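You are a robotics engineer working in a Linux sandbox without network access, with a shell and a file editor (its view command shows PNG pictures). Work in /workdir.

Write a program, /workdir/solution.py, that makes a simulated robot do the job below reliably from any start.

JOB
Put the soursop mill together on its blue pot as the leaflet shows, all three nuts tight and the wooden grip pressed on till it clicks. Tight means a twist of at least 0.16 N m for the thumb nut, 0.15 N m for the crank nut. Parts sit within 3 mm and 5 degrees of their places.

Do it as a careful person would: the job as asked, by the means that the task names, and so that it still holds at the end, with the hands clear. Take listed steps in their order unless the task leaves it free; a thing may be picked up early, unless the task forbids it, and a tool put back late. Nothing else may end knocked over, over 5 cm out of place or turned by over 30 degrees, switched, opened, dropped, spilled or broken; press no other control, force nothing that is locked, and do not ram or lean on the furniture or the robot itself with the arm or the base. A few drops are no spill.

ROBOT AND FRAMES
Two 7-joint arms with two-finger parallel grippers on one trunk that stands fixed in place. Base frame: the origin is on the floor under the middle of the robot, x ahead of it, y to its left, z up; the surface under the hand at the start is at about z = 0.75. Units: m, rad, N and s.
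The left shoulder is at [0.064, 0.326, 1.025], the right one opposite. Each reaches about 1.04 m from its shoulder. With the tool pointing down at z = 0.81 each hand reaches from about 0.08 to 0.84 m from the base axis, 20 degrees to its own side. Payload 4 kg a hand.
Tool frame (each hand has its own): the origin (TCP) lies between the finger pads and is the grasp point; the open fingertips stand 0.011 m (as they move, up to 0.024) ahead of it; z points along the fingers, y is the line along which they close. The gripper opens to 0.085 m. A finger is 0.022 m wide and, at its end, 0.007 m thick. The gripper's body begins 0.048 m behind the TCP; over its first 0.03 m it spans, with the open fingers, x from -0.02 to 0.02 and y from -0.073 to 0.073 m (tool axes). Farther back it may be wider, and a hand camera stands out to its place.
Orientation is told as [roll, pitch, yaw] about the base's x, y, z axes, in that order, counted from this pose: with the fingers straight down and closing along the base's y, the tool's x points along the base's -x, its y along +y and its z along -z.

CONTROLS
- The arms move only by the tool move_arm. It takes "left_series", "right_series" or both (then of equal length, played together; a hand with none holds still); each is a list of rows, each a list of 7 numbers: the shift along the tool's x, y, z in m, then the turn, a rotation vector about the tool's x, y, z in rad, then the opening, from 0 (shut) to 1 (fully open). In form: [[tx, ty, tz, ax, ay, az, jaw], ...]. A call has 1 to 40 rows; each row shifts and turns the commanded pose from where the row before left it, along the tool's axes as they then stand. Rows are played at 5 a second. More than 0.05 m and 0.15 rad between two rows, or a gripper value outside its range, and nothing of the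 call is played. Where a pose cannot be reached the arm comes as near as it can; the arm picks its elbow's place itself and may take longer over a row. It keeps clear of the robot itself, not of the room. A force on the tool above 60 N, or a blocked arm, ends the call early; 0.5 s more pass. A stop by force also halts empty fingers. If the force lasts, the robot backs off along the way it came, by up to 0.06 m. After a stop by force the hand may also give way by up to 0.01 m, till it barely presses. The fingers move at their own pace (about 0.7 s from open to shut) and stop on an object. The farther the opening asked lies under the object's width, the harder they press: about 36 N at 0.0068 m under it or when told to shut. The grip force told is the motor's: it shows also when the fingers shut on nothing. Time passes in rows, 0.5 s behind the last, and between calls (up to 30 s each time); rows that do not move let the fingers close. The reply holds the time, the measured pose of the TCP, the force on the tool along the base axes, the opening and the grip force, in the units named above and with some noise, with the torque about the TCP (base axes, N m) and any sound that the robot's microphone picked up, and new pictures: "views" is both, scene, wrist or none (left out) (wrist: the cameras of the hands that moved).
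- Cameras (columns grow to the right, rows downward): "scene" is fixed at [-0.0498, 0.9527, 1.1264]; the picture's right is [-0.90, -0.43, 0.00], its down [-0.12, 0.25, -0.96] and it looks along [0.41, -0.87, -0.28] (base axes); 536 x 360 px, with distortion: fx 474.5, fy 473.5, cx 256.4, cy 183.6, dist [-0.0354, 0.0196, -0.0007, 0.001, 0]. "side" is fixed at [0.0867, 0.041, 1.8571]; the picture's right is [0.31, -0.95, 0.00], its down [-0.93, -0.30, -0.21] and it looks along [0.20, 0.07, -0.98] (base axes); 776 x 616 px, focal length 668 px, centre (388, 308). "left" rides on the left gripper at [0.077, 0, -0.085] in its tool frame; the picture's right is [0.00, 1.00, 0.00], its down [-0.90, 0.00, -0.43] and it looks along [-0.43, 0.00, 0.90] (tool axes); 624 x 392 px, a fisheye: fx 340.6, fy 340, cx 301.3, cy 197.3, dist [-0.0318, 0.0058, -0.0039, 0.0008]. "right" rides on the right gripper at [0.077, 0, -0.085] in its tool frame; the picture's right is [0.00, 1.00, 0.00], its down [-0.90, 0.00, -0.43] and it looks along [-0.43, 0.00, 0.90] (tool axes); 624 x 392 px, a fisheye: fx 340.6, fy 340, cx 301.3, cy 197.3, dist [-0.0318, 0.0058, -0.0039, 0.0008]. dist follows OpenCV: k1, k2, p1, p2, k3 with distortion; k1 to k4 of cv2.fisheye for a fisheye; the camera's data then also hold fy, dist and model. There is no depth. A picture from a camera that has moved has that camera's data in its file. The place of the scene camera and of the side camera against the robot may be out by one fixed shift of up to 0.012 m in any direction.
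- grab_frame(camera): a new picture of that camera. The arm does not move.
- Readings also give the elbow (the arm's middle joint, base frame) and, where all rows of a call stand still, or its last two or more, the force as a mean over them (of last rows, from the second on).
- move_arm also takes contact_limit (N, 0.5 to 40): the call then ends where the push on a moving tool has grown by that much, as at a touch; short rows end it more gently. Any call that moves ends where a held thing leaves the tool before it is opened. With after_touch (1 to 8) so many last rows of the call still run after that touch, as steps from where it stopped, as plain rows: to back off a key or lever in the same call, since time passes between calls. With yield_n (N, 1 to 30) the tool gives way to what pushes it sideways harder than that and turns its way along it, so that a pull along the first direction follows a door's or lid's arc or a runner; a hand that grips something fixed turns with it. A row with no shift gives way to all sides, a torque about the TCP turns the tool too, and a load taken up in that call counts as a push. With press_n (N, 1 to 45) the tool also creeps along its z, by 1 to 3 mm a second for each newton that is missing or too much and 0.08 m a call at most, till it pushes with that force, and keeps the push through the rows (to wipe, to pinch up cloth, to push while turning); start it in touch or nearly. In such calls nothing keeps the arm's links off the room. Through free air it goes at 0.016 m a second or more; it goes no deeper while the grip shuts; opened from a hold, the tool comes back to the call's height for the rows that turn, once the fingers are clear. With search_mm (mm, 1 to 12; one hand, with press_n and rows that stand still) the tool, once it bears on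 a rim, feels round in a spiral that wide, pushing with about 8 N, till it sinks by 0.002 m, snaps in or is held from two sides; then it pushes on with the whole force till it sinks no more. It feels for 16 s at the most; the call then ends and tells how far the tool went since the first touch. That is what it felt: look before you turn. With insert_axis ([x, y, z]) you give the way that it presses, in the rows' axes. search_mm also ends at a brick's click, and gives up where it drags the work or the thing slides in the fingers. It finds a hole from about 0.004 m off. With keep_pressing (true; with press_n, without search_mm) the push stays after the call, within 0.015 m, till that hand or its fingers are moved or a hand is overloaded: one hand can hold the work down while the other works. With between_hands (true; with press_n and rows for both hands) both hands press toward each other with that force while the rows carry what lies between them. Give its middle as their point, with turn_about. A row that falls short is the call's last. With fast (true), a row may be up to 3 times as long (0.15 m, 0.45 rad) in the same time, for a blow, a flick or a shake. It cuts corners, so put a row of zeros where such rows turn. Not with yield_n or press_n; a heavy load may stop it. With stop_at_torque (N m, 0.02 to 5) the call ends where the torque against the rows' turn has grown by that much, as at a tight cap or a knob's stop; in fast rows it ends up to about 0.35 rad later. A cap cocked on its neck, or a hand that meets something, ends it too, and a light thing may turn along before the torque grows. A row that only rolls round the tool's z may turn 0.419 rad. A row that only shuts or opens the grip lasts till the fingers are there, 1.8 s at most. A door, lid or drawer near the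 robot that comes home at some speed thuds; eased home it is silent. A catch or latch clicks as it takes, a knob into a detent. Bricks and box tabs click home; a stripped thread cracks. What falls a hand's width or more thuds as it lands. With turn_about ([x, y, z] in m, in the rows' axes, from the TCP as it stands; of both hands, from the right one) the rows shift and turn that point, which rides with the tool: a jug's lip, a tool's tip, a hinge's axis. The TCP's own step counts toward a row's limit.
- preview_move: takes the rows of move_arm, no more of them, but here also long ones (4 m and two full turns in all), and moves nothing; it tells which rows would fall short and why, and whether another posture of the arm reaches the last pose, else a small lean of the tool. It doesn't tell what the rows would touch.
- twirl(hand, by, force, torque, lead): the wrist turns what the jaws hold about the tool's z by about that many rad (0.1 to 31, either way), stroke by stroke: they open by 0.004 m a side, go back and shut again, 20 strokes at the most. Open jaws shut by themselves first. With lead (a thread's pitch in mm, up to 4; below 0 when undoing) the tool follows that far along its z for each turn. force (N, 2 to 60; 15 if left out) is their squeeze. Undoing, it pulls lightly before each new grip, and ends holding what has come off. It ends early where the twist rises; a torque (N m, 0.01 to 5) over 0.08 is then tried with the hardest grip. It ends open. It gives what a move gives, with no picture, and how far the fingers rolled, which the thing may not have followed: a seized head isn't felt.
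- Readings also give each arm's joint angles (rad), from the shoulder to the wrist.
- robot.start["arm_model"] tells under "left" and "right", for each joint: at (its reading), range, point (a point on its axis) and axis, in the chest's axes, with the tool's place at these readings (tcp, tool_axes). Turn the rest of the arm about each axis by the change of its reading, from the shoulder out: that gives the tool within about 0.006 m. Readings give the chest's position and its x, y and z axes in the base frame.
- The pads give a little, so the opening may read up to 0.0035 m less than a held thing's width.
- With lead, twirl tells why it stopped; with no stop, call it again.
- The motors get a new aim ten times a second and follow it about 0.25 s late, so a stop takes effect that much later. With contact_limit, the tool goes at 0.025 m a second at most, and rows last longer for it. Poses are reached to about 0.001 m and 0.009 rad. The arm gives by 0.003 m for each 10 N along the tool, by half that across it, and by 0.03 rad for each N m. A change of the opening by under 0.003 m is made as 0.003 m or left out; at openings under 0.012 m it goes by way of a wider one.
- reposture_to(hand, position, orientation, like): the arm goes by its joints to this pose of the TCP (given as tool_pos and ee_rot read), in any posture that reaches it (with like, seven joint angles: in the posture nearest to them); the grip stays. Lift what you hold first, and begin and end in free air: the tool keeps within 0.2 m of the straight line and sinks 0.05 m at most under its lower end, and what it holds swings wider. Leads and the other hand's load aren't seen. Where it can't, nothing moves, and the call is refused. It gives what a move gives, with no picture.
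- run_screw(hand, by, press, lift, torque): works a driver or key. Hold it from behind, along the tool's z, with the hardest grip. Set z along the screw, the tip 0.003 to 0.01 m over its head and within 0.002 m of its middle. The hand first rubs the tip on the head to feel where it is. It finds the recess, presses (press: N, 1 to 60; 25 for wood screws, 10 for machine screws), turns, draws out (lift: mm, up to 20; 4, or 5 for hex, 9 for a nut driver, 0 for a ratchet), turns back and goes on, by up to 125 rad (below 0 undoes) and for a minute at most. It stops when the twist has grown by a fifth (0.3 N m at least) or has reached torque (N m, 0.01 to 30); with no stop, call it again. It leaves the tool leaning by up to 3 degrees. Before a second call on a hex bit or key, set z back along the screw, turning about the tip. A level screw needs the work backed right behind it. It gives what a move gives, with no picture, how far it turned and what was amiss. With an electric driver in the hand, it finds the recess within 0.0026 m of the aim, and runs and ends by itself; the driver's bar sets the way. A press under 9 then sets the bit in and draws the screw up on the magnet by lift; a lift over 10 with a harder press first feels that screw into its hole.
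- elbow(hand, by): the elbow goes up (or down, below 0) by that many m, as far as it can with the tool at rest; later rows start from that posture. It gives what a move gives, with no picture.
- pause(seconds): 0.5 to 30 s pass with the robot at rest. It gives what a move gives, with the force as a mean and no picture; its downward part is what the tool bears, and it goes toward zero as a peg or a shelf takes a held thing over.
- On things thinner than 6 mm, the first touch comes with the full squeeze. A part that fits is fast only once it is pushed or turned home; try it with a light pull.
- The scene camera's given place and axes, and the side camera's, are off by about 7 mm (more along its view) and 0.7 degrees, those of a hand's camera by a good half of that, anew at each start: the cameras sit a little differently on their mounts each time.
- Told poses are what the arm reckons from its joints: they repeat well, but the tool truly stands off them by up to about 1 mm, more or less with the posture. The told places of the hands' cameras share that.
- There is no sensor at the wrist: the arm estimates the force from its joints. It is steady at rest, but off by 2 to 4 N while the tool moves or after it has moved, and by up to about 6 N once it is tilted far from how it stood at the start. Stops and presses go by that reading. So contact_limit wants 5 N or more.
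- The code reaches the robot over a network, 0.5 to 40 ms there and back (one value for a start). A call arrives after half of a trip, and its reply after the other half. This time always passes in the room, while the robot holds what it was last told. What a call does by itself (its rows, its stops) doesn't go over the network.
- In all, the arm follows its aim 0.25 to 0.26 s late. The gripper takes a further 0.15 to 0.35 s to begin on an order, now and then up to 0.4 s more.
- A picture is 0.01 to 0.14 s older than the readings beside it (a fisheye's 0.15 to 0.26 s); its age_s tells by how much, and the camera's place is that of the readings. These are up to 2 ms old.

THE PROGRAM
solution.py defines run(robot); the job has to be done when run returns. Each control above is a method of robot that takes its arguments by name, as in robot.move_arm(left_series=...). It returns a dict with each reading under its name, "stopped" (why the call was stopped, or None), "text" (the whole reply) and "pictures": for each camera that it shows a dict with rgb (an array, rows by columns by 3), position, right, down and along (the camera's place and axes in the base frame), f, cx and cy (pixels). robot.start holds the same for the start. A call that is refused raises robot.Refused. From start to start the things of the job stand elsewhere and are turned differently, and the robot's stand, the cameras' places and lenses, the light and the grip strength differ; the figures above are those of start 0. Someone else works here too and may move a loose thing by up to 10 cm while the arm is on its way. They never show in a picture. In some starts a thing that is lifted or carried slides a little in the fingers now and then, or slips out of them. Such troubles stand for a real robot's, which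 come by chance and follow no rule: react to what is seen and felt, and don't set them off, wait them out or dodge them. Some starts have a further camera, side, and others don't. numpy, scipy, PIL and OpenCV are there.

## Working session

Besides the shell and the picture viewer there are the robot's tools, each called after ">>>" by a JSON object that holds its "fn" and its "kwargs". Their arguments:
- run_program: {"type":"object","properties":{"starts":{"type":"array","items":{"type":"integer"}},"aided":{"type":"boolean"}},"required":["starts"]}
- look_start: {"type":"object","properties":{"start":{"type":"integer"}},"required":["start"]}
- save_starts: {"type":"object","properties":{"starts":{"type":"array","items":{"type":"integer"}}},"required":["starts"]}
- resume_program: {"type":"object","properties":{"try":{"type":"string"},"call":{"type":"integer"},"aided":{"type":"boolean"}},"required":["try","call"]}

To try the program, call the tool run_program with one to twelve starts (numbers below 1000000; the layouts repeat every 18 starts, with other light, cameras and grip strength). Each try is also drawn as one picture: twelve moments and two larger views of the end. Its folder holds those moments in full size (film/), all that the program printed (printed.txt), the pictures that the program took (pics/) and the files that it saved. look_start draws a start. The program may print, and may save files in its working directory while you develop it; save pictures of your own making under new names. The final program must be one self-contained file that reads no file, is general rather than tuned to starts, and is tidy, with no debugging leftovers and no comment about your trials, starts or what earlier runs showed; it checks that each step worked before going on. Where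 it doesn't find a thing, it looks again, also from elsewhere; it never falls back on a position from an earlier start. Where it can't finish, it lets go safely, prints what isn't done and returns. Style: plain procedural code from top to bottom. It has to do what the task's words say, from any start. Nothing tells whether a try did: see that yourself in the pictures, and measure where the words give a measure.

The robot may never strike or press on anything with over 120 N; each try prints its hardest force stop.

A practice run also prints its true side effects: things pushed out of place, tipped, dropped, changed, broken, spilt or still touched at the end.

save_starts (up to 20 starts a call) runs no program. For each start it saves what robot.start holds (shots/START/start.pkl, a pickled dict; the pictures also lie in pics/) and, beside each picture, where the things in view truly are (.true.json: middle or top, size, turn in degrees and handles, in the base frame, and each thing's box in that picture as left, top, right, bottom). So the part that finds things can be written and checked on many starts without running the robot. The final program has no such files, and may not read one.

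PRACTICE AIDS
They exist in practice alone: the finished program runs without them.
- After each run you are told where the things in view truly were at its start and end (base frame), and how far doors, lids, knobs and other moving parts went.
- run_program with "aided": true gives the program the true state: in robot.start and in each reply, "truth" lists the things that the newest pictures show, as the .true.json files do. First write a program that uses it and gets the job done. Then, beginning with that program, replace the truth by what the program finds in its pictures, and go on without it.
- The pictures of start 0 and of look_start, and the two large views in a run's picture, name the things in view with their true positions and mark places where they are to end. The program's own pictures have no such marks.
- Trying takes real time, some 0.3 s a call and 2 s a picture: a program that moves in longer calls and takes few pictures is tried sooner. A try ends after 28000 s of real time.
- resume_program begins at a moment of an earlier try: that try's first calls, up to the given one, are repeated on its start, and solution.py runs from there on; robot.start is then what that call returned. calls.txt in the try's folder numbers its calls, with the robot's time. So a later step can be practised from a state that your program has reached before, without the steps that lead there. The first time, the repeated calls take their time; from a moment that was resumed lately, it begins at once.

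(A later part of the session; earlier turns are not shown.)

```bash
cd /workdir && cat src/c_parts.py src/e_fit.py; cat tmp/dev.py
```

```text
# ---------------------------------------------------------------- the parts, upright, with the origin under their middle

def ring(r, z, x=0.0):
    """The mouth of a hole in a flat face."""
    return lathe([(r, z + 0.02), (0, z + 0.02)], x, sides=32)


def paddle(start):
    a, z = np.radians(start + np.linspace(0, 108.7, 13)), np.linspace(0, 21.8, 13)
    return loft([np.c_[r * np.cos(a), r * np.sin(a), z + up] for r, up in ((9, 0), (46, 0), (46, 2), (9, 2), (9, 0))],
                closed=False)


RIM = lathe(arc(77.2, 67.7, 2.35, -90, 270, 17), sides=72)
SHAFT = [lathe([(0, 3), (3.5, 3), (3.5, 14.6), (10, 14.6), (10, 24.5), (5, 24.5), (5, 79.7), (0, 79.7)], sides=24),
         box(-3.45, 3.45, -3.45, 3.45, 79.7, 91.2), lathe([(3, 91.2), (3, 101), (2, 102), (0, 102)], sides=16)]
STUD, PIN = 0.0899, 0.0555
EARS = [skin for x in (-1, 1) for skin in (
    box(91.2 * x - 11.1, 91.2 * x + 11.1, -11.5, 11.5, 61.2, 65.2),
    lathe([(2.9, 65.2), (2.9, 82), (2.4, 82.5), (0, 82.5)], x * STUD / MM, sides=16))]

PARTS = {
    "rim": shape(RIM),
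    "ears": shape(*EARS),
    "stud": shape(lathe([(2.9, 0), (2.9, 10.5), (2.4, 11), (0, 11)], sides=24)),
    "shaft": shape(*SHAFT),
    "pot": shape(RIM, lathe([(0, 0), (77.5, 0), (77.5, 66), (75.5, 66), (75.5, 3), (0, 3)], sides=48)),
    "hopper": shape(*EARS, lathe([(43.8, 0), (55, 0), (55, 13), (71, 13), (74, 20), (83.6, 20), (83.6, 21.5), (58.3, 21.5),
                                  (81.7, 65.5), (78.5, 65.5), (52.5, 14), (52.5, 3), (43.8, 3), (43.8, 0)], sides=64)),
    "leaflet": shape(loft([[(x, y, z) for y in np.linspace(210, -210, 15)]
                           for x, z in [*np.linspace((-97, 1), (56, 265), 14), (96, 0)]], closed=False)),
    "left board": shape(loft([[(x, y, 8) for y in np.linspace(134, -134, 6)] for x in np.linspace(-154, 154, 6)], closed=False)),
    "stands": shape(lathe([(8, 8), (8, 29), (4, 29), (4, 8)], 85, -70, 16), lathe([(4, 8), (4, 17.5), (0, 17.5)], -40, -30, 16),
                    box(-60, -20, 84, 92, 8, 18), box(-60, -20, 46, 54, 8, 18),
                    box(-135, -85, 56, 64, 8, 18), box(-135, -85, -64, -56, 8, 18)),
    "sieve": shape(lathe([(0, 0), (51, 0), (51, 3), (8, 3)], sides=48), ring(45.8, 3),
                   telling(lathe([(8, 3), (8, 19), (5.2, 19), (3.9, 17.5), (3.9, 6), (0, 6)], sides=24))),
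    "rotor": shape(paddle(0), paddle(180), *SHAFT),
    "spring": shape(lathe([(6.8, 0), (8.4, 0), (8.4, 21.5), (6.8, 21.5), (6.8, 0)], sides=24)),
    "coils": shape(*(lathe([(6.8, z), (8.4, z), (8.4, z + 2.1), (6.8, z + 2.1), (6.8, z)], sides=24)
                     for z in np.linspace(0, 19.4, 5))),
    "bush": shape(lathe([(5.7, 0), (11.2, 0), (11.2, 9.1), (5.7, 9.1), (5.7, 0)])),
    "bar": shape(box(-102.6, 102.6, -11.85, 11.85, 0, 6), ring(5.8, 6), ring(3.7, 6, 89.9), ring(3.7, 6, -89.9)),
    "first thumb nut": shape(lathe([(3.4, 0), (7, 0), (7, 5.5), (12.5, 5.5), (12.5, 16), (3.4, 16), (3.4, 0)])),
    "crank": shape(prism(arc(57.5, 0, 9.8, -90, 90, 13) + arc(-7.1, 6.2, 3.6, 90, 180, 5) + arc(-7.1, -6.2, 3.6, 180, 270, 5),
                         0, 12), telling(box(-3.9, 3.9, -3.9, 3.9, 12, 12.02)), box(-3.9, 3.9, -3.9, 3.9, -0.02, 0),
                   telling(lathe([(4, 12), (4, 28.5), (2.5, 30), (0, 30)], PIN / MM, sides=20))),
    "crank nut": shape(lathe([(0, 9), (3.4, 9), (3.4, 0), (7.5, 0), (7.5, 5.3), (14.6, 5.3, 1.8), (14.6, 12.6, 1.8),
                              (13, 16, 1.8), (0, 18)], sides=48, lobes=6)),
    "grip": shape(lathe([(0, 5), (4, 5), (4, 0), (9.7, 0), (10.7, 1), (10.7, 20), (13.4, 28.8), (12.9, 36.9), (5.7, 41.7),
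                         (0, 42)])),
}
PARTS["second thumb nut"], PARTS["right board"] = PARTS["first thumb nut"], PARTS["left board"]


SEATS = {  # in the leaflet's order: the hand that mounts a part, what it sits on, and where on that (mm)
    "hopper": ("left", "pot", (0, 0, 50)),
    "sieve": ("left", "hopper", (0, 0, 3.5)),
    "rotor": ("right", "sieve", (0, 0, 6)),
    "spring": ("right", "rotor", (0, 0, 24.5)),
    "bush": ("right", "rotor", (0, 0, 46)),
    "bar": ("right", "hopper", (0, 0, 65.3)),
    "first thumb nut": ("left", "hopper", (STUD / MM, 0, 71.4)),
    "second thumb nut": ("left", "hopper", (-STUD / MM, 0, 71.4)),
    "crank": ("right", "rotor", (0, 0, 79.7)),
    "crank nut": ("right", "crank", (0, 0, 12)),
    "grip": ("right", "crank", (PIN / MM, 0, 12)),
}


def match(name, T, views, screens=(), spread=1.2):
    """The share of the part's visible edges that lie on edges of the views (0 to 1)."""
    part, found, sought = PARTS[name], 0.0, 0.15 * len(views)
    for view in views:
        index, weights = contour(part, T, view, 160, screens)
        if len(index):
            pixels, normals = pixels_and_normals(view, apply(T, part.points[index]), part.tangents[index] @ T[:3, :3].T)
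            weights = weights * in_sight(view, pixels)
            found += (nearest_edges(view, pixels, normals, spread)[1] * weights).sum()
            sought += 0.85 * weights.sum()
    return found / sought


def fit(name, start, views, slack, spreads=(4, 3, 2, 1.5, 1, 1), screens=(), prior=None, about=None):
    """The pose near start that lays the part's edges on those of the views.

    slack tells how far it may well shift along, and turn about, each axis (from prior, if that is given).
    """
    part, T = PARTS[name], start
    prior = start if prior is None else prior
    about = part.middle if about is None else np.asarray(about)
    stiffness = 1 / np.array(slack, float) ** 2
    for spread in spreads:
        centre = apply(T, about)
        H, b = np.diag(stiffness), -stiffness * np.r_[centre - apply(prior, about), turn_of(T @ inv(prior))]
        for view in views:
            index, weights = contour(part, T, view, 200, screens)
            if len(index):
                offset, weights, J = edge_equations(view, apply(T, part.points[index]), part.tangents[index] @ T[:3, :3].T,
                                                    weights * 90 / (spread + 0.5), spread, centre)
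                H, b = H + J.T @ (J * weights[:, None]), b + J.T @ (weights * offset)
        step = np.linalg.solve(H, b)
        T = shifted(turned(T, step[3:], centre), step[:3])
    return T


def best_spin(name, T, views, hiding, most=24):
    """T, turned about its own z axis by up to so many degrees, as suits the views best."""
    return max((spun(T, angle) for angle in np.radians(np.arange(-most, most + 1, 2))),
               key=lambda T: match(name, T, views, hiding, 2.5))


def fit_mount(hand, T, views):
    """Fit the camera's place on the hand, and the pot's pose, to views of the pot's rim from several sides."""
    rim, mount = PARTS["rim"], S.mount[hand]
    stiffness = 1 / np.array([0.05, 0.05, 0.001] + [0.006] * 3 + [0.01] * 3) ** 2
    for spread in (10, 8, 8, 6, 5, 4, 3, 2, 2, 1.5, 1, 1):
        H, b = np.diag(stiffness), -stiffness * np.r_[0, 0, T[2, 3] - TABLE, mount[:3, 3], turn_of(mount)]
        for view in views:
            view.pose = view.tool @ CAMERA @ mount
            index, weights = contour(rim, T, view, 400)
            offset, weights, J = edge_equations(view, apply(T, rim.points[index]), rim.tangents[index] @ T[:3, :3].T,
                                                weights * 200 / (spread + 0.5), spread, view.pose[:3, 3])
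            J = np.c_[J[:, :3], -J[:, :3] @ view.pose[:3, :3], -J[:, 3:] @ view.pose[:3, :3]]
            H, b = H + J.T @ (J * weights[:, None]), b + J.T @ (weights * offset)
        step = np.linalg.solve(H, b)
        T, mount = shifted(T, step[:3]), mount @ pose(step[3:6], step[6:])
    for view in views:
        view.pose = view.tool @ CAMERA @ mount
    return T, mount



# ---- development harness
import pickle,os,sys,time,json,traceback,builtins
np.set_printoptions(precision=2,suppress=True,linewidth=200)
D=SimpleNamespace(calls=0,fits=[],log=None,t0=time.time(),quiet=0,truth={},last={},lastlook=0,limit=8400)
def log(*a):
    if D.log is None: D.log=open('log.txt','a')
    builtins.print(f'[{D.calls} {float(S.now.get("clock",0)) if hasattr(S,"now") else 0:.0f}s]',*a,file=D.log,flush=True)
def print(*a): builtins.print(*a); log('PRINT',*a)
NAMES={'enamel catch pot':'pot','mill hopper':'hopper','sieve disc':'sieve','red paddle rotor':'rotor','coil spring':'spring','brass bush':'bush','bridge bar':'bar','crank arm':'crank','crank nut':'crank nut','wooden crank grip':'grip','thumb nut':'thumb nut'}
class Proxy:
    def __init__(s,r): s.r=r; s.Refused=r.Refused; s.start=r.start
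    def __getattr__(s,k):
        def f(**kw):
            if time.time()-D.t0>D.limit: raise SystemError('dev wall-clock guard')
            try: rep=getattr(s.r,k)(**kw)
            except s.Refused as e: log('REFUSED',k,e); raise
            D.calls+=1; D.last=rep
            if rep.get('truth'): D.truth=rep['truth']
            t=rep.get('text','')
            extra=[l for l in t.split('\n') if l.strip() and not l.startswith(('clock','left_','right_','chest','picture','truth','left joints','right joints','stopped in row'))]
            hand=kw.get('hand') or ('left' if 'left_series' in kw else 'right')
            with open('trace.txt','a') as h:
                if hand+'_tool_pos' in rep: h.write(f'{D.calls} {rep["clock"]} {k} {hand} {len(kw.get(hand+"_series",[]))} {np.array(rep[hand+"_tool_pos"])*1000} {np.degrees(rep[hand+"_ee_rot"])} F{np.array(rep[hand+"_wrist_force"])} T{np.array(rep[hand+"_torque"])} w{rep[hand+"_grip_width"]*1000:.1f} {kw.get("contact_limit","")} {(rep.get("stopped") or "")[:40]}\n')
            if k!='grab_frame' and (rep.get('stopped') or extra): log(k,{a:(round(b,2) if isinstance(b,float) else b) for a,b in kw.items() if 'series' not in a and a not in('views','like','position','orientation')},'|',(rep.get('stopped') or '')[:110],'|',' / '.join(extra)[:400])
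            return rep
        return f
def show(T): return f'{(T[:3,3]*1000).round(1)} tilt {np.degrees(tilt(T)):.1f}@{np.degrees(azimuth(T[:3,2])):.0f} yaw {np.degrees(azimuth(T[:3,0])):.1f}'
def vs_truth(name,T):
    c=apply(T,PARTS[name].middle); L=[t for t in D.truth if NAMES.get(t['name'])==name.replace('first ','').replace('second ','')]
    if not L: return ''
    t=min(L,key=lambda t:np.linalg.norm(c-t['centre'])); return f'TRUE-ME {((t["centre"]-c)*1000).round(1)} tilt {t["tilt"]} yaw {t["yaw"]}'
_look=look
def look(hand):
    v=_look(hand); v.id=(os.getcwd(),D.calls,hand); v.width=float(reading(hand,'grip_width')); D.lastlook=D.calls
    with open('views.pkl','ab') as f: pickle.dump(dict(id=v.id,width=v.width,reading=tool(hand),aim=S.aim[hand],held=S.held[hand],mount=S.mount[hand],places=dict(S.places),mounted=list(S.mounted),truth=D.last.get('truth'),**{k:getattr(v,k) for k in('tool','focal','centre','dist')},rgb=v.rgb.astype(np.uint8)),f)
    return v
def keep(name,T,views):
    with open('fits.pkl','ab') as f: pickle.dump((D.calls,name,T,[(v.id,v.pose) for v in views]),f)
_fit=fit
def fit(name,start,views,slack,*a,**k):
    T=_fit(name,start,views,slack,*a,**k)
    if not D.quiet:
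        sc=k.get('screens',a[1] if len(a)>1 else ())
        log('  fit',name,[v.id[1] for v in views],show(T),'d',((T[:3,3]-start[:3,3])*1000).round(1),'m',np.array([match(name,T,[v],sc) for v in views]),vs_truth(name,T) if T[2,3]>0.5 else '')
        keep(name,T,views)
    return T
def wrap_fn(name,before=None,after=None,quiet=0):
    f=globals()[name]
    def g(*a,**k):
        if before: before(*a,**k)
        D.quiet+=quiet
        try: r=f(*a,**k)
        finally: D.quiet-=quiet
        if after: after(r,*a,**k)
        return r
    globals()[name]=g
def _rec(r,name,views,point,reach):
    if not D.quiet: log('  recognise',name,[v.id[1] for v in views],f'{r[0]:.2f}',show(r[1]),vs_truth(name,r[1])); keep(name,r[1],views)
wrap_fn('recognise',after=_rec,quiet=1)
wrap_fn('find_fittings',quiet=1)
wrap_fn('find_mill',before=lambda *a:log('FIND MILL'),quiet=1)
wrap_fn('take_stock',after=lambda r,v,*a:log('stock',[x.id[1] for x in v],{n:(middle_of(n)*1000).round().astype(int).tolist()+[round(np.degrees(tilt(S.places[n])))] if n in S.places else None for n in SEATS if n not in S.mounted}),quiet=1)
wrap_fn('take',before=lambda h,n,g,o:log('take',h,n,f'lean {np.degrees(np.pi-tilt(g.pose)):.0f} tooltilt {np.degrees(np.pi-tilt(S.places[n]@g.pose)):.0f} cost {g.cost:.1f} room {(o-g.width)*1000:.0f}'),after=lambda r,h,n,g,o:log('  taken',f'pinch {S.held[h].width*1000:.1f} now {width_of(h)*1000:.1f} off plan',(S.held[h].pose[:3,3]-inv(g.pose)[:3,3])*1000))
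wrap_fn('lower',after=lambda r,h,g,*a,**k:log('  lower',S.held[h].name,f'short {r*1000:.1f}',((tool(h)@S.held[h].pose)[:2,3]*1000).round(1),'F',reading(h,'wrist_force')))
wrap_fn('set_down',before=lambda h,p:log('set_down',h,S.held[h].name))
def _sos(r,n,seat,v):
    log('onseat',n,f'score {r[0]:.2f} off',((r[1][:3,3]-seat[:3,3])*1000).round(1),f'tilt {np.degrees(tilt(r[1])):.1f} yaw {np.degrees(azimuth(r[1][:3,0])):.1f} seat',show(seat),vs_truth(n,r[1])); keep(n,r[1],v)
wrap_fn('seen_on_seat',after=_sos,quiet=1)
def _sih(r,n,start,v,*a):
    log('  inhand',n,v.id[1],f'score {r[1]:.2f} px {r[2]:.1f} d',((r[0][:3,3]-start[:3,3])*1000).round(1),np.degrees(turn_of(r[0]@inv(start))).round(1)); keep(n,v.tool@r[0],[v])
wrap_fn('seen_in_hand',after=_sih,quiet=1)
def state(tag):
    t={x['name']:x for x in D.truth}
    log('STATE',tag,' '.join(f"{NAMES[n]} {(np.array(t[n]['centre'])*1000).round().astype(int).tolist()} y{t[n]['yaw']:.0f} t{t[n]['tilt']}" for n in ('mill hopper','sieve disc','red paddle rotor','crank arm','crank nut') if n in t))
wrap_fn('hold_rotor',before=lambda h:log('FENCE'),after=lambda r,h:log('HELD',(tool(h)[:3,3]*1000).round(1),(S.aim[h][:3,3]*1000).round(1),reading(h,'wrist_force')))
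wrap_fn('measure_seat',after=lambda r,n,v:state(n) if n in('crank nut','grip') else 0)
wrap_fn('turn_crank',before=lambda *r:log(f'TURN{np.degrees(askew()):.1f}',((S.places['crank']-S.places['hopper'])[:2,3]*1000).round(1),show(S.places['crank'])))
wrap_fn('straddle',before=lambda *a:log('STRADDLE'))
wrap_fn('press_grip',after=lambda r,h,s:log('PRESSED',S.clicked))
wrap_fn('detour',after=lambda r,h,g:log('DETOUR',r))
def checkpoint(tag):
    import resource
    st={k:v for k,v in vars(S).items() if k!='robot'}
    st['now']={k:v for k,v in S.now.items() if k!='pictures'}
    pickle.dump((D.calls,st),open(f'cp_{tag}.pkl','wb')); log('CHECKPOINT',tag,f'real {time.time()-D.t0:.0f} cpu {time.process_time():.0f} rss {resource.getrusage(0).ru_maxrss//1024}')
wrap_fn('line_up',before=lambda a:checkpoint(f'{D.calls}_line_up'))
wrap_fn('advance',before=lambda n:checkpoint(f'{D.calls}_{n.replace(" ","_")}'))
_run=run
def run(robot):
    try: _run(Proxy(robot))
    except Exception: log(traceback.format_exc()); raise
    finally: checkpoint('end')
def restore(robot,path):
    D.calls,st=pickle.load(open('/workdir/runs/'+path,'rb')); vars(S).update(st); S.robot=robot; S.samples={h:0 for h in HANDS}; D.t0=time.time()
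    S.now.update({k:v for k,v in robot.start.items() if k.startswith(('left_','right_','clock'))})
    S.before=getattr(S.before,'score',S.before)
```

```bash
cd /workdir && for s in 90 91 92 93 94 95 96 97 99 100; do echo "== $s"; awk '/CHECKPOINT .*first_thumb/{p=1} /CHECKPOINT .*_crank /{p=0} p' runs/041_start$s/log.txt | grep -E "twirl|fit bar|PRINT" | sed -e "s/twirl {'hand': //" -e "s/'lead': 1.0, //" | cut -c1-170 | awk '{ if ($3=="fit") {print $1,$2,$4,$8,$9,$10,$13,$14,$15} else print }' | sed -e 's/the twist reached the torque asked for/TQ/' | cut -c1-150 | head -22; done 2>&1 | head -170
```

```text
== 90
[433 714s] bar [477.6 112.6 865.9] yaw 77.6 d
[466 758s] 'left', 'by': 15, 'torque': 0.1} |  | fingers rolled: 14.992 / strokes: 6
[469 821s] 'left', 'by': 15, 'torque': 0.1} |  | fingers rolled: 14.137 / strokes: 6
[472 884s] 'left', 'by': 15, 'torque': 0.1} | the twist at the wrist rose to the torque asked for | fingers rolled: 8.762 / strokes: 5 / stopped: the 
[475 939s] 'left', 'by': 1.0, 'force': 60, 'torque': 0.28} | the twist at the wrist rose to the torque asked for | fingers rolled: 0.035 / strokes: 2 
[478 954s] 'left', 'by': 1.0, 'force': 60, 'torque': 0.28} | the twist at the wrist rose to the torque asked for | fingers rolled: 0.367 / strokes: 2 
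[494 990s] bar [475.8 114.4 865.7] yaw 73.4 d
[503 1002s] bar [476. 114. 865.9] yaw 73.5 d
[535 1055s] 'left', 'by': 15, 'torque': 0.1} |  | fingers rolled: 14.992 / strokes: 6
[538 1118s] 'left', 'by': 15, 'torque': 0.1} |  | fingers rolled: 14.312 / strokes: 6
[541 1181s] 'left', 'by': 15, 'torque': 0.1} | the twist at the wrist rose to the torque asked for | fingers rolled: 8.308 / strokes: 5 / stopped: the
[544 1235s] 'left', 'by': 1.0, 'force': 60, 'torque': 0.28} | the twist at the wrist rose to the torque asked for | fingers rolled: 0.681 / strokes: 2
[547 1252s] 'left', 'by': 1.0, 'force': 60, 'torque': 0.28} | the twist at the wrist rose to the torque asked for | fingers rolled: 0.035 / strokes: 2
[563 1286s] bar [480.6 111.6 865.8] yaw 65.2 d
== 91
[481 814s] bar [511.5 47.7 865.5] yaw 72.3 d
[511 857s] 'left', 'by': 15, 'torque': 0.1} |  | fingers rolled: 14.992 / strokes: 6
[514 921s] 'left', 'by': 15, 'torque': 0.1} |  | fingers rolled: 13.963 / strokes: 5
[517 984s] 'left', 'by': 15, 'torque': 0.1} | the twist at the wrist rose to the torque asked for | fingers rolled: 8.762 / strokes: 5 / stopped: the 
[520 1039s] 'left', 'by': 1.0, 'force': 60, 'torque': 0.28} | the twist at the wrist rose to the torque asked for | fingers rolled: 0.192 / strokes: 2
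[523 1054s] 'left', 'by': 1.0, 'force': 60, 'torque': 0.28} | the twist at the wrist rose to the torque asked for | fingers rolled: 0.035 / strokes: 2
[539 1088s] bar [500.1 52.6 865.4] yaw 63.8 d
[548 1101s] bar [500.3 53.3 865.7] yaw 63.7 d
[615 1212s] 'left', 'by': 15, 'torque': 0.1} |  | fingers rolled: 14.992 / strokes: 6
[618 1277s] 'left', 'by': 15, 'torque': 0.1} |  | fingers rolled: 14.312 / strokes: 6
[621 1341s] 'left', 'by': 15, 'torque': 0.1} | the twist at the wrist rose to the torque asked for | fingers rolled: 8.29 / strokes: 5 / stopped: the 
[624 1394s] 'left', 'by': 1.0, 'force': 60, 'torque': 0.28} | the twist at the wrist rose to the torque asked for | fingers rolled: 0.367 / strokes: 2
[627 1410s] 'left', 'by': 1.0, 'force': 60, 'torque': 0.28} | the twist at the wrist rose to the torque asked for | fingers rolled: 0.017 / strokes: 2
[643 1444s] bar [504.9 52.5 865.6] yaw 60.0 d
== 92
[437 734s] bar [588.5 34.6 865.7] yaw 74.9 d
[465 776s] 'left', 'by': 15, 'torque': 0.1} |  | fingers rolled: 14.992 / strokes: 6
[468 840s] 'left', 'by': 15, 'torque': 0.1} |  | fingers rolled: 13.614 / strokes: 5
[471 903s] 'left', 'by': 15, 'torque': 0.1} | the twist at the wrist rose to the torque asked for | fingers rolled: 8.762 / strokes: 5 / stopped: the 
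[474 959s] 'left', 'by': 1.0, 'force': 60, 'torque': 0.28} |  | fingers rolled: 0.995 / strokes: 2
[477 978s] 'left', 'by': 15, 'torque': 0.1} | the twist at the wrist rose to the torque asked for | fingers rolled: 0.017 / strokes: 2 / stopped: the 
[480 1001s] 'left', 'by': 1.0, 'force': 60, 'torque': 0.24} |  | fingers rolled: 0.995 / strokes: 2
[483 1019s] 'left', 'by': 15, 'torque': 0.1} | the twist at the wrist rose to the torque asked for | fingers rolled: 0.017 / strokes: 2 / stopped: the
[486 1032s] 'left', 'by': 1.0, 'force': 60, 'torque': 0.2} | the twist at the wrist rose to the torque asked for | fingers rolled: 0.035 / strokes: 2 
[489 1047s] 'left', 'by': 1.0, 'force': 60, 'torque': 0.2} | the twist at the wrist rose to the torque asked for | fingers rolled: 0.017 / strokes: 2 
[523 1111s] bar [529.2 102.5 865.5] yaw 104.7 d
[637 1292s] 'left', 'by': 15, 'torque': 0.1} | the grip shut on nothing | heard: thud / fingers rolled: 4.014 / strokes: 2 / stopped: the grip shut on
[637 1316s] PRINT Trouble: the fingers lost the first thumb nut.
[652 1340s] bar [529.2 102.5 865.6] yaw 108.4 d
[791 1557s] 'left', 'by': 15, 'torque': 0.1} | the grip shut on nothing | heard: thud / fingers rolled: 4.014 / strokes: 2 / stopped: the grip shut on
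[791 1581s] PRINT Trouble: the fingers lost the first thumb nut.
[806 1601s] bar [529.4 102.4 865.6] yaw 94.5 d
[824 1632s] bar [529.4 102.1 865.7] yaw 105.2 d
[926 1771s] PRINT Trouble: the first thumb nut was not found.
[937 1802s] bar [529.5 102.3 865.7] yaw 120.9 d
[955 1833s] bar [528.8 102. 866.2] yaw 169.8 d
[973 1860s] bar [528.8 102.1 866.3] yaw 169.9 d
== 93
[441 732s] bar [500.7 86.6 866.1] yaw 76.0 d
[469 772s] 'left', 'by': 15, 'torque': 0.1} |  | fingers rolled: 14.992 / strokes: 6
[472 836s] 'left', 'by': 15, 'torque': 0.1} |  | fingers rolled: 14.137 / strokes: 6
[475 899s] 'left', 'by': 15, 'torque': 0.1} | the twist at the wrist rose to the torque asked for | fingers rolled: 8.29 / strokes: 5 / stopped: the t
[478 954s] 'left', 'by': 1.0, 'force': 60, 'torque': 0.28} | the twist at the wrist rose to the torque asked for | fingers rolled: 0.349 / strokes: 2 
[481 970s] 'left', 'by': 1.0, 'force': 60, 'torque': 0.28} | the twist at the wrist rose to the torque asked for | fingers rolled: 0.035 / strokes: 2 
[497 1003s] bar [495.1 87.2 866.1] yaw 70.9 d
[506 1015s] bar [495.3 86.9 866.1] yaw 70.8 d
[538 1066s] 'left', 'by': 15, 'torque': 0.1} |  | fingers rolled: 14.992 / strokes: 6
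[541 1129s] 'left', 'by': 15, 'torque': 0.1} |  | fingers rolled: 14.137 / strokes: 6
[544 1194s] 'left', 'by': 15, 'torque': 0.1} | the twist at the wrist rose to the torque asked for | fingers rolled: 8.308 / strokes: 5 / stopped: the
[547 1249s] 'left', 'by': 1.0, 'force': 60, 'torque': 0.28} | the twist at the wrist rose to the torque asked for | fingers rolled: 0.646 / strokes: 2
[550 1266s] 'left', 'by': 1.0, 'force': 60, 'torque': 0.28} | the twist at the wrist rose to the torque asked for | fingers rolled: 0.035 / strokes: 2
[566 1300s] bar [502.8 84.5 866.1] yaw 64.3 d
== 94
[497 844s] bar [490.6 31.2 865.8] yaw 69.3 d
[525 887s] 'left', 'by': 15, 'torque': 0.1} |  | fingers rolled: 14.992 / strokes: 6
[528 952s] 'left', 'by': 15, 'torque': 0.1} |  | fingers rolled: 13.963 / strokes: 5
[531 1014s] 'left', 'by': 15, 'torque': 0.1} | the twist at the wrist rose to the torque asked for | fingers rolled: 8.308 / strokes: 5 / stopped: the
[534 1069s] 'left', 'by': 1.0, 'force': 60, 'torque': 0.28} | the twist at the wrist rose to the torque asked for | fingers rolled: 0.035 / strokes: 2
[537 1085s] 'left', 'by': 1.0, 'force': 60, 'torque': 0.28} | the twist at the wrist rose to the torque asked for | fingers rolled: 0.035 / strokes: 2
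[553 1119s] bar [484.4 34.2 865.8] yaw 63.3 d
[562 1131s] bar [483.8 33.4 865.8] yaw 63.1 d
[629 1246s] 'left', 'by': 15, 'torque': 0.1} |  | fingers rolled: 14.992 / strokes: 6
[632 1309s] 'left', 'by': 15, 'torque': 0.1} |  | fingers rolled: 14.312 / strokes: 6
[635 1372s] 'left', 'by': 15, 'torque': 0.1} | the twist at the wrist rose to the torque asked for | fingers rolled: 8.308 / strokes: 5 / stopped: the
[638 1426s] 'left', 'by': 1.0, 'force': 60, 'torque': 0.28} | the twist at the wrist rose to the torque asked for | fingers rolled: 0.681 / strokes: 2
[641 1444s] 'left', 'by': 1.0, 'force': 60, 'torque': 0.28} | the twist at the wrist rose to the torque asked for | fingers rolled: 0.017 / strokes: 2
[657 1477s] bar [489.9 31.1 865.8] yaw 53.1 d
== 95
[436 725s] bar [538.8 139.2 864.3] yaw 81.7 d
[466 763s] 'left', 'by': 15, 'torque': 0.1} |  | fingers rolled: 14.992 / strokes: 6
[469 827s] 'left', 'by': 15, 'torque': 0.1} |  | fingers rolled: 13.963 / strokes: 5
[472 889s] 'left', 'by': 15, 'torque': 0.1} | the twist at the wrist rose to the torque asked for | fingers rolled: 8.762 / strokes: 5 / stopped: the 
[475 944s] 'left', 'by': 1.0, 'force': 60, 'torque': 0.28} | the twist at the wrist rose to the torque asked for | fingers rolled: 0.506 / strokes: 2 
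[478 960s] 'left', 'by': 1.0, 'force': 60, 'torque': 0.28} |  | fingers rolled: 0.995 / strokes: 2
[481 978s] 'left', 'by': 15, 'torque': 0.1} | the twist at the wrist rose to the torque asked for | fingers rolled: 0.0 / strokes: 2 / stopped: the tw
[484 1001s] 'left', 'by': 1.0, 'force': 60, 'torque': 0.24} | the twist at the wrist rose to the torque asked for | fingers rolled: 0.035 / strokes: 2
[487 1016s] 'left', 'by': 1.0, 'force': 60, 'torque': 0.24} | the twist at the wrist rose to the torque asked for | fingers rolled: 0.035 / strokes: 2
[521 1079s] bar [516.6 142.3 864.3] yaw 55.2 d
[530 1094s] bar [516.2 142.6 864.7] yaw 55.2 d
[562 1143s] 'left', 'by': 15, 'torque': 0.1} |  | fingers rolled: 14.992 / strokes: 6
[565 1208s] 'left', 'by': 15, 'torque': 0.1} |  | fingers rolled: 14.312 / strokes: 6
[568 1270s] 'left', 'by': 15, 'torque': 0.1} | the twist at the wrist rose to the torque asked for | fingers rolled: 7.871 / strokes: 5 / stopped: the
[571 1324s] 'left', 'by': 1.0, 'force': 60, 'torque': 0.28} | the twist at the wrist rose to the torque asked for | fingers rolled: 0.035 / strokes: 2
[574 1340s] 'left', 'by': 1.0, 'force': 60, 'torque': 0.28} | the twist at the wrist rose to the torque asked for | fingers rolled: 0.628 / strokes: 2
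[590 1376s] bar [519.5 141.8 864.8] yaw 50.2 d
== 96
[473 799s] bar [528.5 101.1 865.6] yaw 78.2 d
[501 838s] 'left', 'by': 15, 'torque': 0.1} |  | fingers rolled: 14.992 / strokes: 6
[504 903s] 'left', 'by': 15, 'torque': 0.1} |  | fingers rolled: 13.963 / strokes: 5
[507 965s] 'left', 'by': 15, 'torque': 0.1} | the twist at the wrist rose to the torque asked for | fingers rolled: 8.762 / strokes: 5 / stopped: the 
[510 1020s] 'left', 'by': 1.0, 'force': 60, 'torque': 0.28} | the twist at the wrist rose to the torque asked for | fingers rolled: 0.035 / strokes: 2
[513 1034s] 'left', 'by': 1.0, 'force': 60, 'torque': 0.28} | the twist at the wrist rose to the torque asked for | fingers rolled: 0.401 / strokes: 2
[529 1069s] bar [527.1 102.1 865.5] yaw 75.5 d
[538 1081s] bar [527.1 102. 865.8] yaw 75.7 d
[569 1131s] 'left', 'by': 15, 'torque': 0.1} |  | fingers rolled: 14.992 / strokes: 6
[572 1196s] 'left', 'by': 15, 'torque': 0.1} |  | fingers rolled: 14.137 / strokes: 6
[575 1259s] 'left', 'by': 15, 'torque': 0.1} | the twist at the wrist rose to the torque asked for | fingers rolled: 8.308 / strokes: 5 / stopped: the
[578 1313s] 'left', 'by': 1.0, 'force': 60, 'torque': 0.28} | the twist at the wrist rose to the torque asked for | fingers rolled: 0.035 / strokes: 2
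[581 1328s] 'left', 'by': 1.0, 'force': 60, 'torque': 0.28} |  | fingers rolled: 0.995 / strokes: 2
[584 1348s] 'left', 'by': 15, 'torque': 0.1} | the twist at the wrist rose to the torque asked for | fingers rolled: 0.0 / strokes: 2 / stopped: the t
[587 1361s] 'left', 'by': 1.0, 'force': 60, 'torque': 0.24} | the twist at the wrist rose to the torque asked for | fingers rolled: 0.017 / strokes: 2
[590 1376s] 'left', 'by': 1.0, 'force': 60, 'torque': 0.24} | the twist at the wrist rose to the torque asked for | fingers rolled: 0.035 / strokes: 2
[606 1409s] bar [535.9 99.4 865.8] yaw 64.2 d
== 97
[436 754s] bar [602.6 -36.2 865.6] yaw 70.8 d
[464 796s] 'left', 'by': 15, 'torque': 0.1} |  | fingers rolled: 14.992 / strokes: 6
[467 860s] 'left', 'by': 15, 'torque': 0.1} |  | fingers rolled: 13.614 / strokes: 5
[470 923s] 'left', 'by': 15, 'torque': 0.1} | the twist at the wrist rose to the torque asked for | fingers rolled: 8.762 / strokes: 5 / stopped: the 
[473 978s] 'left', 'by': 1.0, 'force': 60, 'torque': 0.28} | the twist at the wrist rose to the torque asked for | fingers rolled: 0.524 / strokes: 2 
[476 994s] 'left', 'by': 1.0, 'force': 60, 'torque': 0.28} |  | fingers rolled: 0.995 / strokes: 1
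[479 1003s] 'left', 'by': 15, 'torque': 0.1} | the twist at the wrist rose to the torque asked for | fingers rolled: 0.192 / strokes: 2 / stopped: the
[482 1027s] 'left', 'by': 1.0, 'force': 60, 'torque': 0.24} |  | fingers rolled: 0.995 / strokes: 1
[485 1037s] 'left', 'by': 15, 'torque': 0.1} | the twist at the wrist rose to the torque asked for | fingers rolled: 0.035 / strokes: 2 / stopped: the
[488 1052s] 'left', 'by': 1.0, 'force': 60, 'torque': 0.2} | the grip shut on nothing | fingers rolled: 0.349 / strokes: 1 / stopped: the grip shut on
[488 1081s] PRINT Trouble: the fingers lost the first thumb nut.
[503 1101s] bar [594.4 -43.9 865.8] yaw 62.5 d
[508 1111s] 'left', 'by': 15, 'torque': 0.1} | the twist at the wrist rose to the torque asked for | fingers rolled: 0.0 / strokes: 2 / stopped: the t
[511 1125s] 'left', 'by': 1.0, 'force': 60, 'torque': 0.28} |  | fingers rolled: 0.995 / strokes: 1
[514 1134s] 'left', 'by': 15, 'torque': 0.1} | the twist at the wrist rose to the torque asked for | fingers rolled: 0.017 / strokes: 2 / stopped: the
[517 1148s] 'left', 'by': 1.0, 'force': 60, 'torque': 0.24} |  | fingers rolled: 0.995 / strokes: 2
[520 1166s] 'left', 'by': 15, 'torque': 0.1} | the grip shut on nothing | fingers rolled: 0.0 / strokes: 0 / stopped: the grip shut on nothing
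[520 1173s] PRINT Trouble: the fingers lost the first thumb nut.
[535 1193s] bar [586.5 -53.4 865.9] yaw 54.0 d
[553 1221s] bar [586.6 -53.5 866.2] yaw 53.9 d
[558 1231s] 'left', 'by': 15, 'torque': 0.1} | the twist at the wrist rose to the torque asked for | fingers rolled: 0.035 / strokes: 2 / stopped: the
[561 1244s] 'left', 'by': 1.0, 'force': 60, 'torque': 0.28} |  | fingers rolled: 0.995 / strokes: 2
== 99
[535 900s] bar [379.7 42.2 865.6] yaw 61.9 d
[563 946s] 'left', 'by': 15, 'torque': 0.1} |  | fingers rolled: 14.992 / strokes: 6
[566 1011s] 'left', 'by': 15, 'torque': 0.1} |  | fingers rolled: 14.486 / strokes: 6
[569 1075s] 'left', 'by': 15, 'torque': 0.1} | the twist at the wrist rose to the torque asked for | fingers rolled: 8.308 / strokes: 5 / stopped: the
[572 1130s] 'left', 'by': 1.0, 'force': 60, 'torque': 0.28} | the twist at the wrist rose to the torque asked for | fingers rolled: 0.035 / strokes: 2
[575 1145s] 'left', 'by': 1.0, 'force': 60, 'torque': 0.28} |  | fingers rolled: 0.995 / strokes: 1
[578 1154s] 'left', 'by': 15, 'torque': 0.1} | the twist at the wrist rose to the torque asked for | fingers rolled: 0.0 / strokes: 2 / stopped: the t
[581 1167s] 'left', 'by': 1.0, 'force': 60, 'torque': 0.24} | the twist at the wrist rose to the torque asked for | fingers rolled: 0.122 / strokes: 2
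[584 1182s] 'left', 'by': 1.0, 'force': 60, 'torque': 0.24} | the twist at the wrist rose to the torque asked for | fingers rolled: 0.035 / strokes: 2
[618 1256s] bar [352.2 64.5 865.5] yaw 27.7 d
[630 1273s] bar [351.6 64. 865.3] yaw 27.6 d
[658 1323s] PRINT Trouble: the second thumb nut slipped out of the fingers.
[673 1351s] bar [351.4 63.9 865.4] yaw 27.6 d
[770 1491s] 'left', 'by': 15, 'torque': 0.1} |  | fingers rolled: 14.992 / strokes: 6
[773 1555s] 'left', 'by': 15, 'torque': 0.1} |  | fingers rolled: 14.992 / strokes: 6
[776 1620s] 'left', 'by': 15, 'torque': 0.1} | the twist at the wrist rose to the torque asked for | fingers rolled: 7.4 / strokes: 5 / stopped: the t
[779 1674s] 'left', 'by': 1.0, 'force': 60, 'torque': 0.28} | the twist at the wrist rose to the torque asked for | fingers rolled: 0.017 / strokes: 2
[782 1689s] 'left', 'by': 1.0, 'force': 60, 'torque': 0.28} | the twist at the wrist rose to the torque asked for | fingers rolled: 0.035 / strokes: 2
[798 1725s] bar [354.5 62.3 865.3] yaw 21.5 d
== 100
[476 800s] bar [443.4 65.7 865.7] yaw 69.6 d
[504 843s] 'left', 'by': 15, 'torque': 0.1} |  | fingers rolled: 14.992 / strokes: 6
[507 906s] 'left', 'by': 15, 'torque': 0.1} |  | fingers rolled: 14.137 / strokes: 6
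[510 970s] 'left', 'by': 15, 'torque': 0.1} | the twist at the wrist rose to the torque asked for | fingers rolled: 8.308 / strokes: 5 / stopped: the 
[513 1024s] 'left', 'by': 1.0, 'force': 60, 'torque': 0.28} |  | fingers rolled: 0.995 / strokes: 2
[516 1042s] 'left', 'by': 15, 'torque': 0.1} | the twist at the wrist rose to the torque asked for | fingers rolled: 0.035 / strokes: 2 / stopped: the
[519 1055s] 'left', 'by': 1.0, 'force': 60, 'torque': 0.24} | the twist at the wrist rose to the torque asked for | fingers rolled: 0.035 / strokes: 2
```

```bash
cd /workdir; awk '/^def hold_mill/,/^def screw_down/' runs/040_start83/solution.py; awk '/^def tighten/,/^def press_grip/' runs/040_start83/solution.py; ls -d runs/040*; for s in runs/040_start*; do echo "== $s"; awk '/CHECKPOINT .*first_thumb/{p=1} /CHECKPOINT .*_crank /{p=0} p' $s/log.txt | grep -E "twirl|fit bar|PRINT|move_arm" | sed -e "s/twirl {'hand': //" -e "s/'lead': 1.0, //" -e "s/the twist at the wrist rose to the torque asked for/TQ/g" | awk '{ if ($3=="fit") {print $1,$2,$4,$8,$9,$10,$13,$14,$15} else print }' | cut -c1-140 | head -16; done 2>&1 | head -90
```

```text
def hold_mill(hand):
    """Pinch the end of the bar on the hand's side, with the camera outwards, so that the mill cannot turn."""
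    end = apply(S.places["bar"], [STUD if hand == "left" else -STUD, 0, 0.003])
    straddle(hand, end, GRASPS["first thumb nut"][0].width, [azimuth(S.places["bar"][:3, 3] - end)])
    if abs(set_opening(hand, 0) - 0.024) > 0.004:
        raise Trouble("the fingers missed the end of the bar")


def screw_down(hand, name, seat):
def tighten(hand, name, seat):
    """Tighten a nut that is held on its thread, or stands on it. One hand turns it, the other holds against that."""
    turner, holder = HANDS[::-1] if name == "second thumb nut" else HANDS
    hold, release = (hold_rotor, release_rotor) if name == "crank nut" else (hold_mill, let_go)
    load = S.held[hand]
    ready = load and hand == turner and np.linalg.norm(load.pose[:2, 3]) < 0.0015 and tilt(load.pose) > np.pi - 0.04
    if load and not ready:
        let_go(hand)
    S.held[hand] = None
    hold(holder)
    if not ready:
        straddle(turner, apply(S.places[name], UP * 0.005), GRASPS[name][0].width)
    screw_down(turner, name, seat)
    let_go(turner)
    park(turner)
    release(holder)


def press_grip(hand, seat):
runs/040_start66
runs/040_start71
runs/040_start72
runs/040_start74
runs/040_start78
runs/040_start79
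runs/040_start81
runs/040_start83
runs/040_start86
runs/040_start87
runs/040_start89
runs/040_start98
== runs/040_start66
== runs/040_start71
[467 796s] bar [639.7 36.6 865.6] yaw 77.2 d
[494 838s] move_arm {'contact_limit': 6} | stopped in row 12 (left hand): the force on the tool changed by as much as was asked; the command
[501 851s] 'left', 'by': 15, 'torque': 0.1} |  | fingers rolled: 14.992 / strokes: 6
[505 914s] 'left', 'by': 15, 'torque': 0.1} |  | fingers rolled: 13.439 / strokes: 5
[509 977s] 'left', 'by': 15, 'torque': 0.1} | TQ | fingers rolled: 8.919 / strokes: 5 / stopped: TQ
[513 1032s] 'left', 'by': 1.0, 'force': 60, 'torque': 0.28} |  | fingers rolled: 0.995 / strokes: 2
[517 1050s] 'left', 'by': 15, 'torque': 0.1} | TQ | fingers rolled: 0.017 / strokes: 2 / stopped: TQ
[521 1063s] 'left', 'by': 1.0, 'force': 60, 'torque': 0.28} | TQ | fingers rolled: 0.035 / strokes: 2 / stopped: TQ
[525 1078s] 'left', 'by': 1.0, 'force': 60, 'torque': 0.28} | TQ | fingers rolled: 0.035 / strokes: 2 / stopped: TQ
[550 1129s] bar [641.4 37.1 865.6] yaw 77.4 d
[562 1149s] bar [640.3 36.2 865.5] yaw 77.4 d
[597 1218s] move_arm {'contact_limit': 6} | stopped in row 14 (right hand): the force on the tool changed by as much as was asked; the comma
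[631 1267s] move_arm {'contact_limit': 6} | stopped in row 11 (right hand): the force on the tool changed by as much as was asked; the comma
[638 1280s] 'right', 'by': 15, 'torque': 0.1} |  | fingers rolled: 14.992 / strokes: 6
[642 1344s] 'right', 'by': 15, 'torque': 0.1} |  | fingers rolled: 14.992 / strokes: 6
[646 1417s] 'right', 'by': 15, 'torque': 0.1} | TQ | fingers rolled: 7.383 / strokes: 5 / stopped: TQ
== runs/040_start72
== runs/040_start74
== runs/040_start78
== runs/040_start79
[437 744s] bar [604. -34.1 865.7] yaw 70.2 d
[464 783s] move_arm {'contact_limit': 6} | stopped in row 11 (left hand): the force on the tool changed by as much as was asked; the command
[469 801s] PRINT Trouble: the fingers missed the end of the bar.
[489 838s] bar [604.1 -33.5 865.8] yaw 70.3 d
[494 854s] PRINT Trouble: the fingers missed the end of the bar.
[510 882s] bar [603.8 -33.8 865.9] yaw 70.8 d
[515 897s] PRINT Trouble: the fingers missed the end of the bar.
[531 925s] bar [604. -33.7 865.8] yaw 71.0 d
[536 940s] PRINT Trouble: the fingers missed the end of the bar.
[552 968s] bar [604.1 -34. 865.8] yaw 71.2 d
[557 984s] PRINT Trouble: the fingers missed the end of the bar.
[573 1012s] bar [604.5 -34.7 865.8] yaw 72.6 d
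[578 1028s] PRINT Trouble: the fingers missed the end of the bar.
[594 1056s] bar [604.5 -34.7 866. 0.1@-95 yaw 72.9
[605 1080s] 'left', 'by': 15, 'torque': 0.1} |  | fingers rolled: 14.992 / strokes: 6
[609 1144s] 'left', 'by': 15, 'torque': 0.1} |  | fingers rolled: 13.614 / strokes: 5
== runs/040_start81
[596 984s] bar [378.4 41.6 865.4] yaw 62.7 d
[623 1025s] move_arm {'contact_limit': 6} | stopped in row 11 (left hand): the force on the tool changed by as much as was asked; the comman
[630 1044s] 'left', 'by': 15, 'torque': 0.1} |  | fingers rolled: 14.992 / strokes: 6
[634 1108s] 'left', 'by': 15, 'torque': 0.1} |  | fingers rolled: 14.486 / strokes: 6
[638 1173s] 'left', 'by': 15, 'torque': 0.1} | TQ | fingers rolled: 7.854 / strokes: 5 / stopped: TQ
[642 1226s] 'left', 'by': 1.0, 'force': 60, 'torque': 0.16} | TQ | fingers rolled: 0.035 / strokes: 2 / stopped: TQ
[646 1241s] 'left', 'by': 1.0, 'force': 60, 'torque': 0.22} | TQ | fingers rolled: 0.017 / strokes: 2 / stopped: TQ
[650 1256s] 'left', 'by': 1.0, 'force': 60, 'torque': 0.28} | TQ | fingers rolled: 0.035 / strokes: 2 / stopped: TQ
[654 1272s] 'left', 'by': 1.0, 'force': 60, 'torque': 0.34} | TQ | fingers rolled: 0.017 / strokes: 2 / stopped: TQ
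[658 1286s] 'left', 'by': 1.0, 'force': 60, 'torque': 0.42} | TQ | fingers rolled: 0.035 / strokes: 2 / stopped: TQ
[662 1301s] 'left', 'by': 1.0, 'force': 60, 'torque': 0.28} | TQ | fingers rolled: 0.017 / strokes: 2 / stopped: TQ
[666 1316s] 'left', 'by': 1.0, 'force': 60, 'torque': 0.28} | TQ | fingers rolled: 0.0 / strokes: 2 / stopped: TQ
[691 1373s] bar [378.8 40.5 865.5] yaw 62.5 d
[700 1387s] bar [378.2 40. 865.5] yaw 62.4 d
[728 1429s] move_arm {'contact_limit': 6} | stopped in row 12 (left hand): the force on the tool changed by as much as was asked; the comman
[763 1485s] move_arm {'contact_limit': 6} | stopped in row 11 (left hand): the force on the tool changed by as much as was asked; the comman
== runs/040_start83
[503 834s] bar [458.3 59.7 865.4] yaw 69.7 d
[525 868s] move_arm {} | stopped in row 4 (left hand): the held thing left the tool; the commanded pose is now the measured one | 
[525 869s] PRINT Trouble: the first thumb nut slipped out of the fingers.
[537 888s] bar [458.4 59.9 865.5] yaw 69.7 d
[580 946s] PRINT Trouble: there is no way to take the first thumb nut.
[591 969s] bar [458.4 59.7 865.4] yaw 69.7 d
[600 984s] PRINT Trouble: there is no way to take the first thumb nut.
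[611 1007s] bar [458.4 59.9 865.2] yaw 69.7 d
[620 1023s] PRINT Trouble: there is no way to take the first thumb nut.
[631 1044s] bar [458.3 59.8 865.1] yaw 69.7 d
[640 1060s] PRINT Trouble: there is no way to take the first thumb nut.
[651 1082s] bar [458.4 59.8 865.2] yaw 69.7 d
[660 1098s] PRINT Trouble: there is no way to take the first thumb nut.
[671 1120s] bar [458.4 59.9 865.2] yaw 69.7 d
[680 1136s] PRINT Trouble: there is no way to take the first thumb nut.
[691 1160s] bar [458.2 59.7 865.2] yaw 69.6 d
== runs/040_start86
[495 842s] bar [495.9 53. 866.4] yaw 71.4 d
[522 882s] move_arm {'contact_limit': 6} | stopped in row 11 (left hand): the force on the tool changed by as much as was asked; the command
[527 900s] PRINT Trouble: the fingers missed the end of the bar.
[547 941s] bar [495.3 53. 866.5] yaw 72.0 d
[552 958s] PRINT Trouble: the fingers missed the end of the bar.
[568 987s] bar [495.4 53.1 866.8] yaw 72.0 d
[579 1012s] 'left', 'by': 15, 'torque': 0.1} |  | fingers rolled: 14.992 / strokes: 6
[583 1077s] 'left', 'by': 15, 'torque': 0.1} |  | fingers rolled: 14.137 / strokes: 6
[587 1140s] 'left', 'by': 15, 'torque': 0.1} | TQ | fingers rolled: 8.308 / strokes: 5 / stopped: TQ
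[591 1194s] 'left', 'by': 1.0, 'force': 60, 'torque': 0.16} | TQ | fingers rolled: 0.017 / strokes: 2 / stopped: TQ
[595 1209s] 'left', 'by': 1.0, 'force': 60, 'torque': 0.22} | TQ | fingers rolled: 0.367 / strokes: 2 / stopped: TQ
[599 1226s] 'left', 'by': 1.0, 'force': 60, 'torque': 0.28} | TQ | fingers rolled: 0.035 / strokes: 2 / stopped: TQ
[603 1240s] 'left', 'by': 1.0, 'force': 60, 'torque': 0.34} | TQ | fingers rolled: 0.017 / strokes: 2 / stopped: TQ
[607 1255s] 'left', 'by': 1.0, 'force': 60, 'torque': 0.42} |  | fingers rolled: 0.995 / strokes: 1
[611 1264s] 'left', 'by': 1.0, 'force': 60, 'torque': 0.28} | TQ | fingers rolled: 0.017 / strokes: 2 / stopped: TQ
[615 1286s] 'left', 'by': 1.0, 'force': 60, 'torque': 0.28} | TQ | fingers rolled: 0.017 / strokes: 2 / stopped: TQ
== runs/040_start87
```

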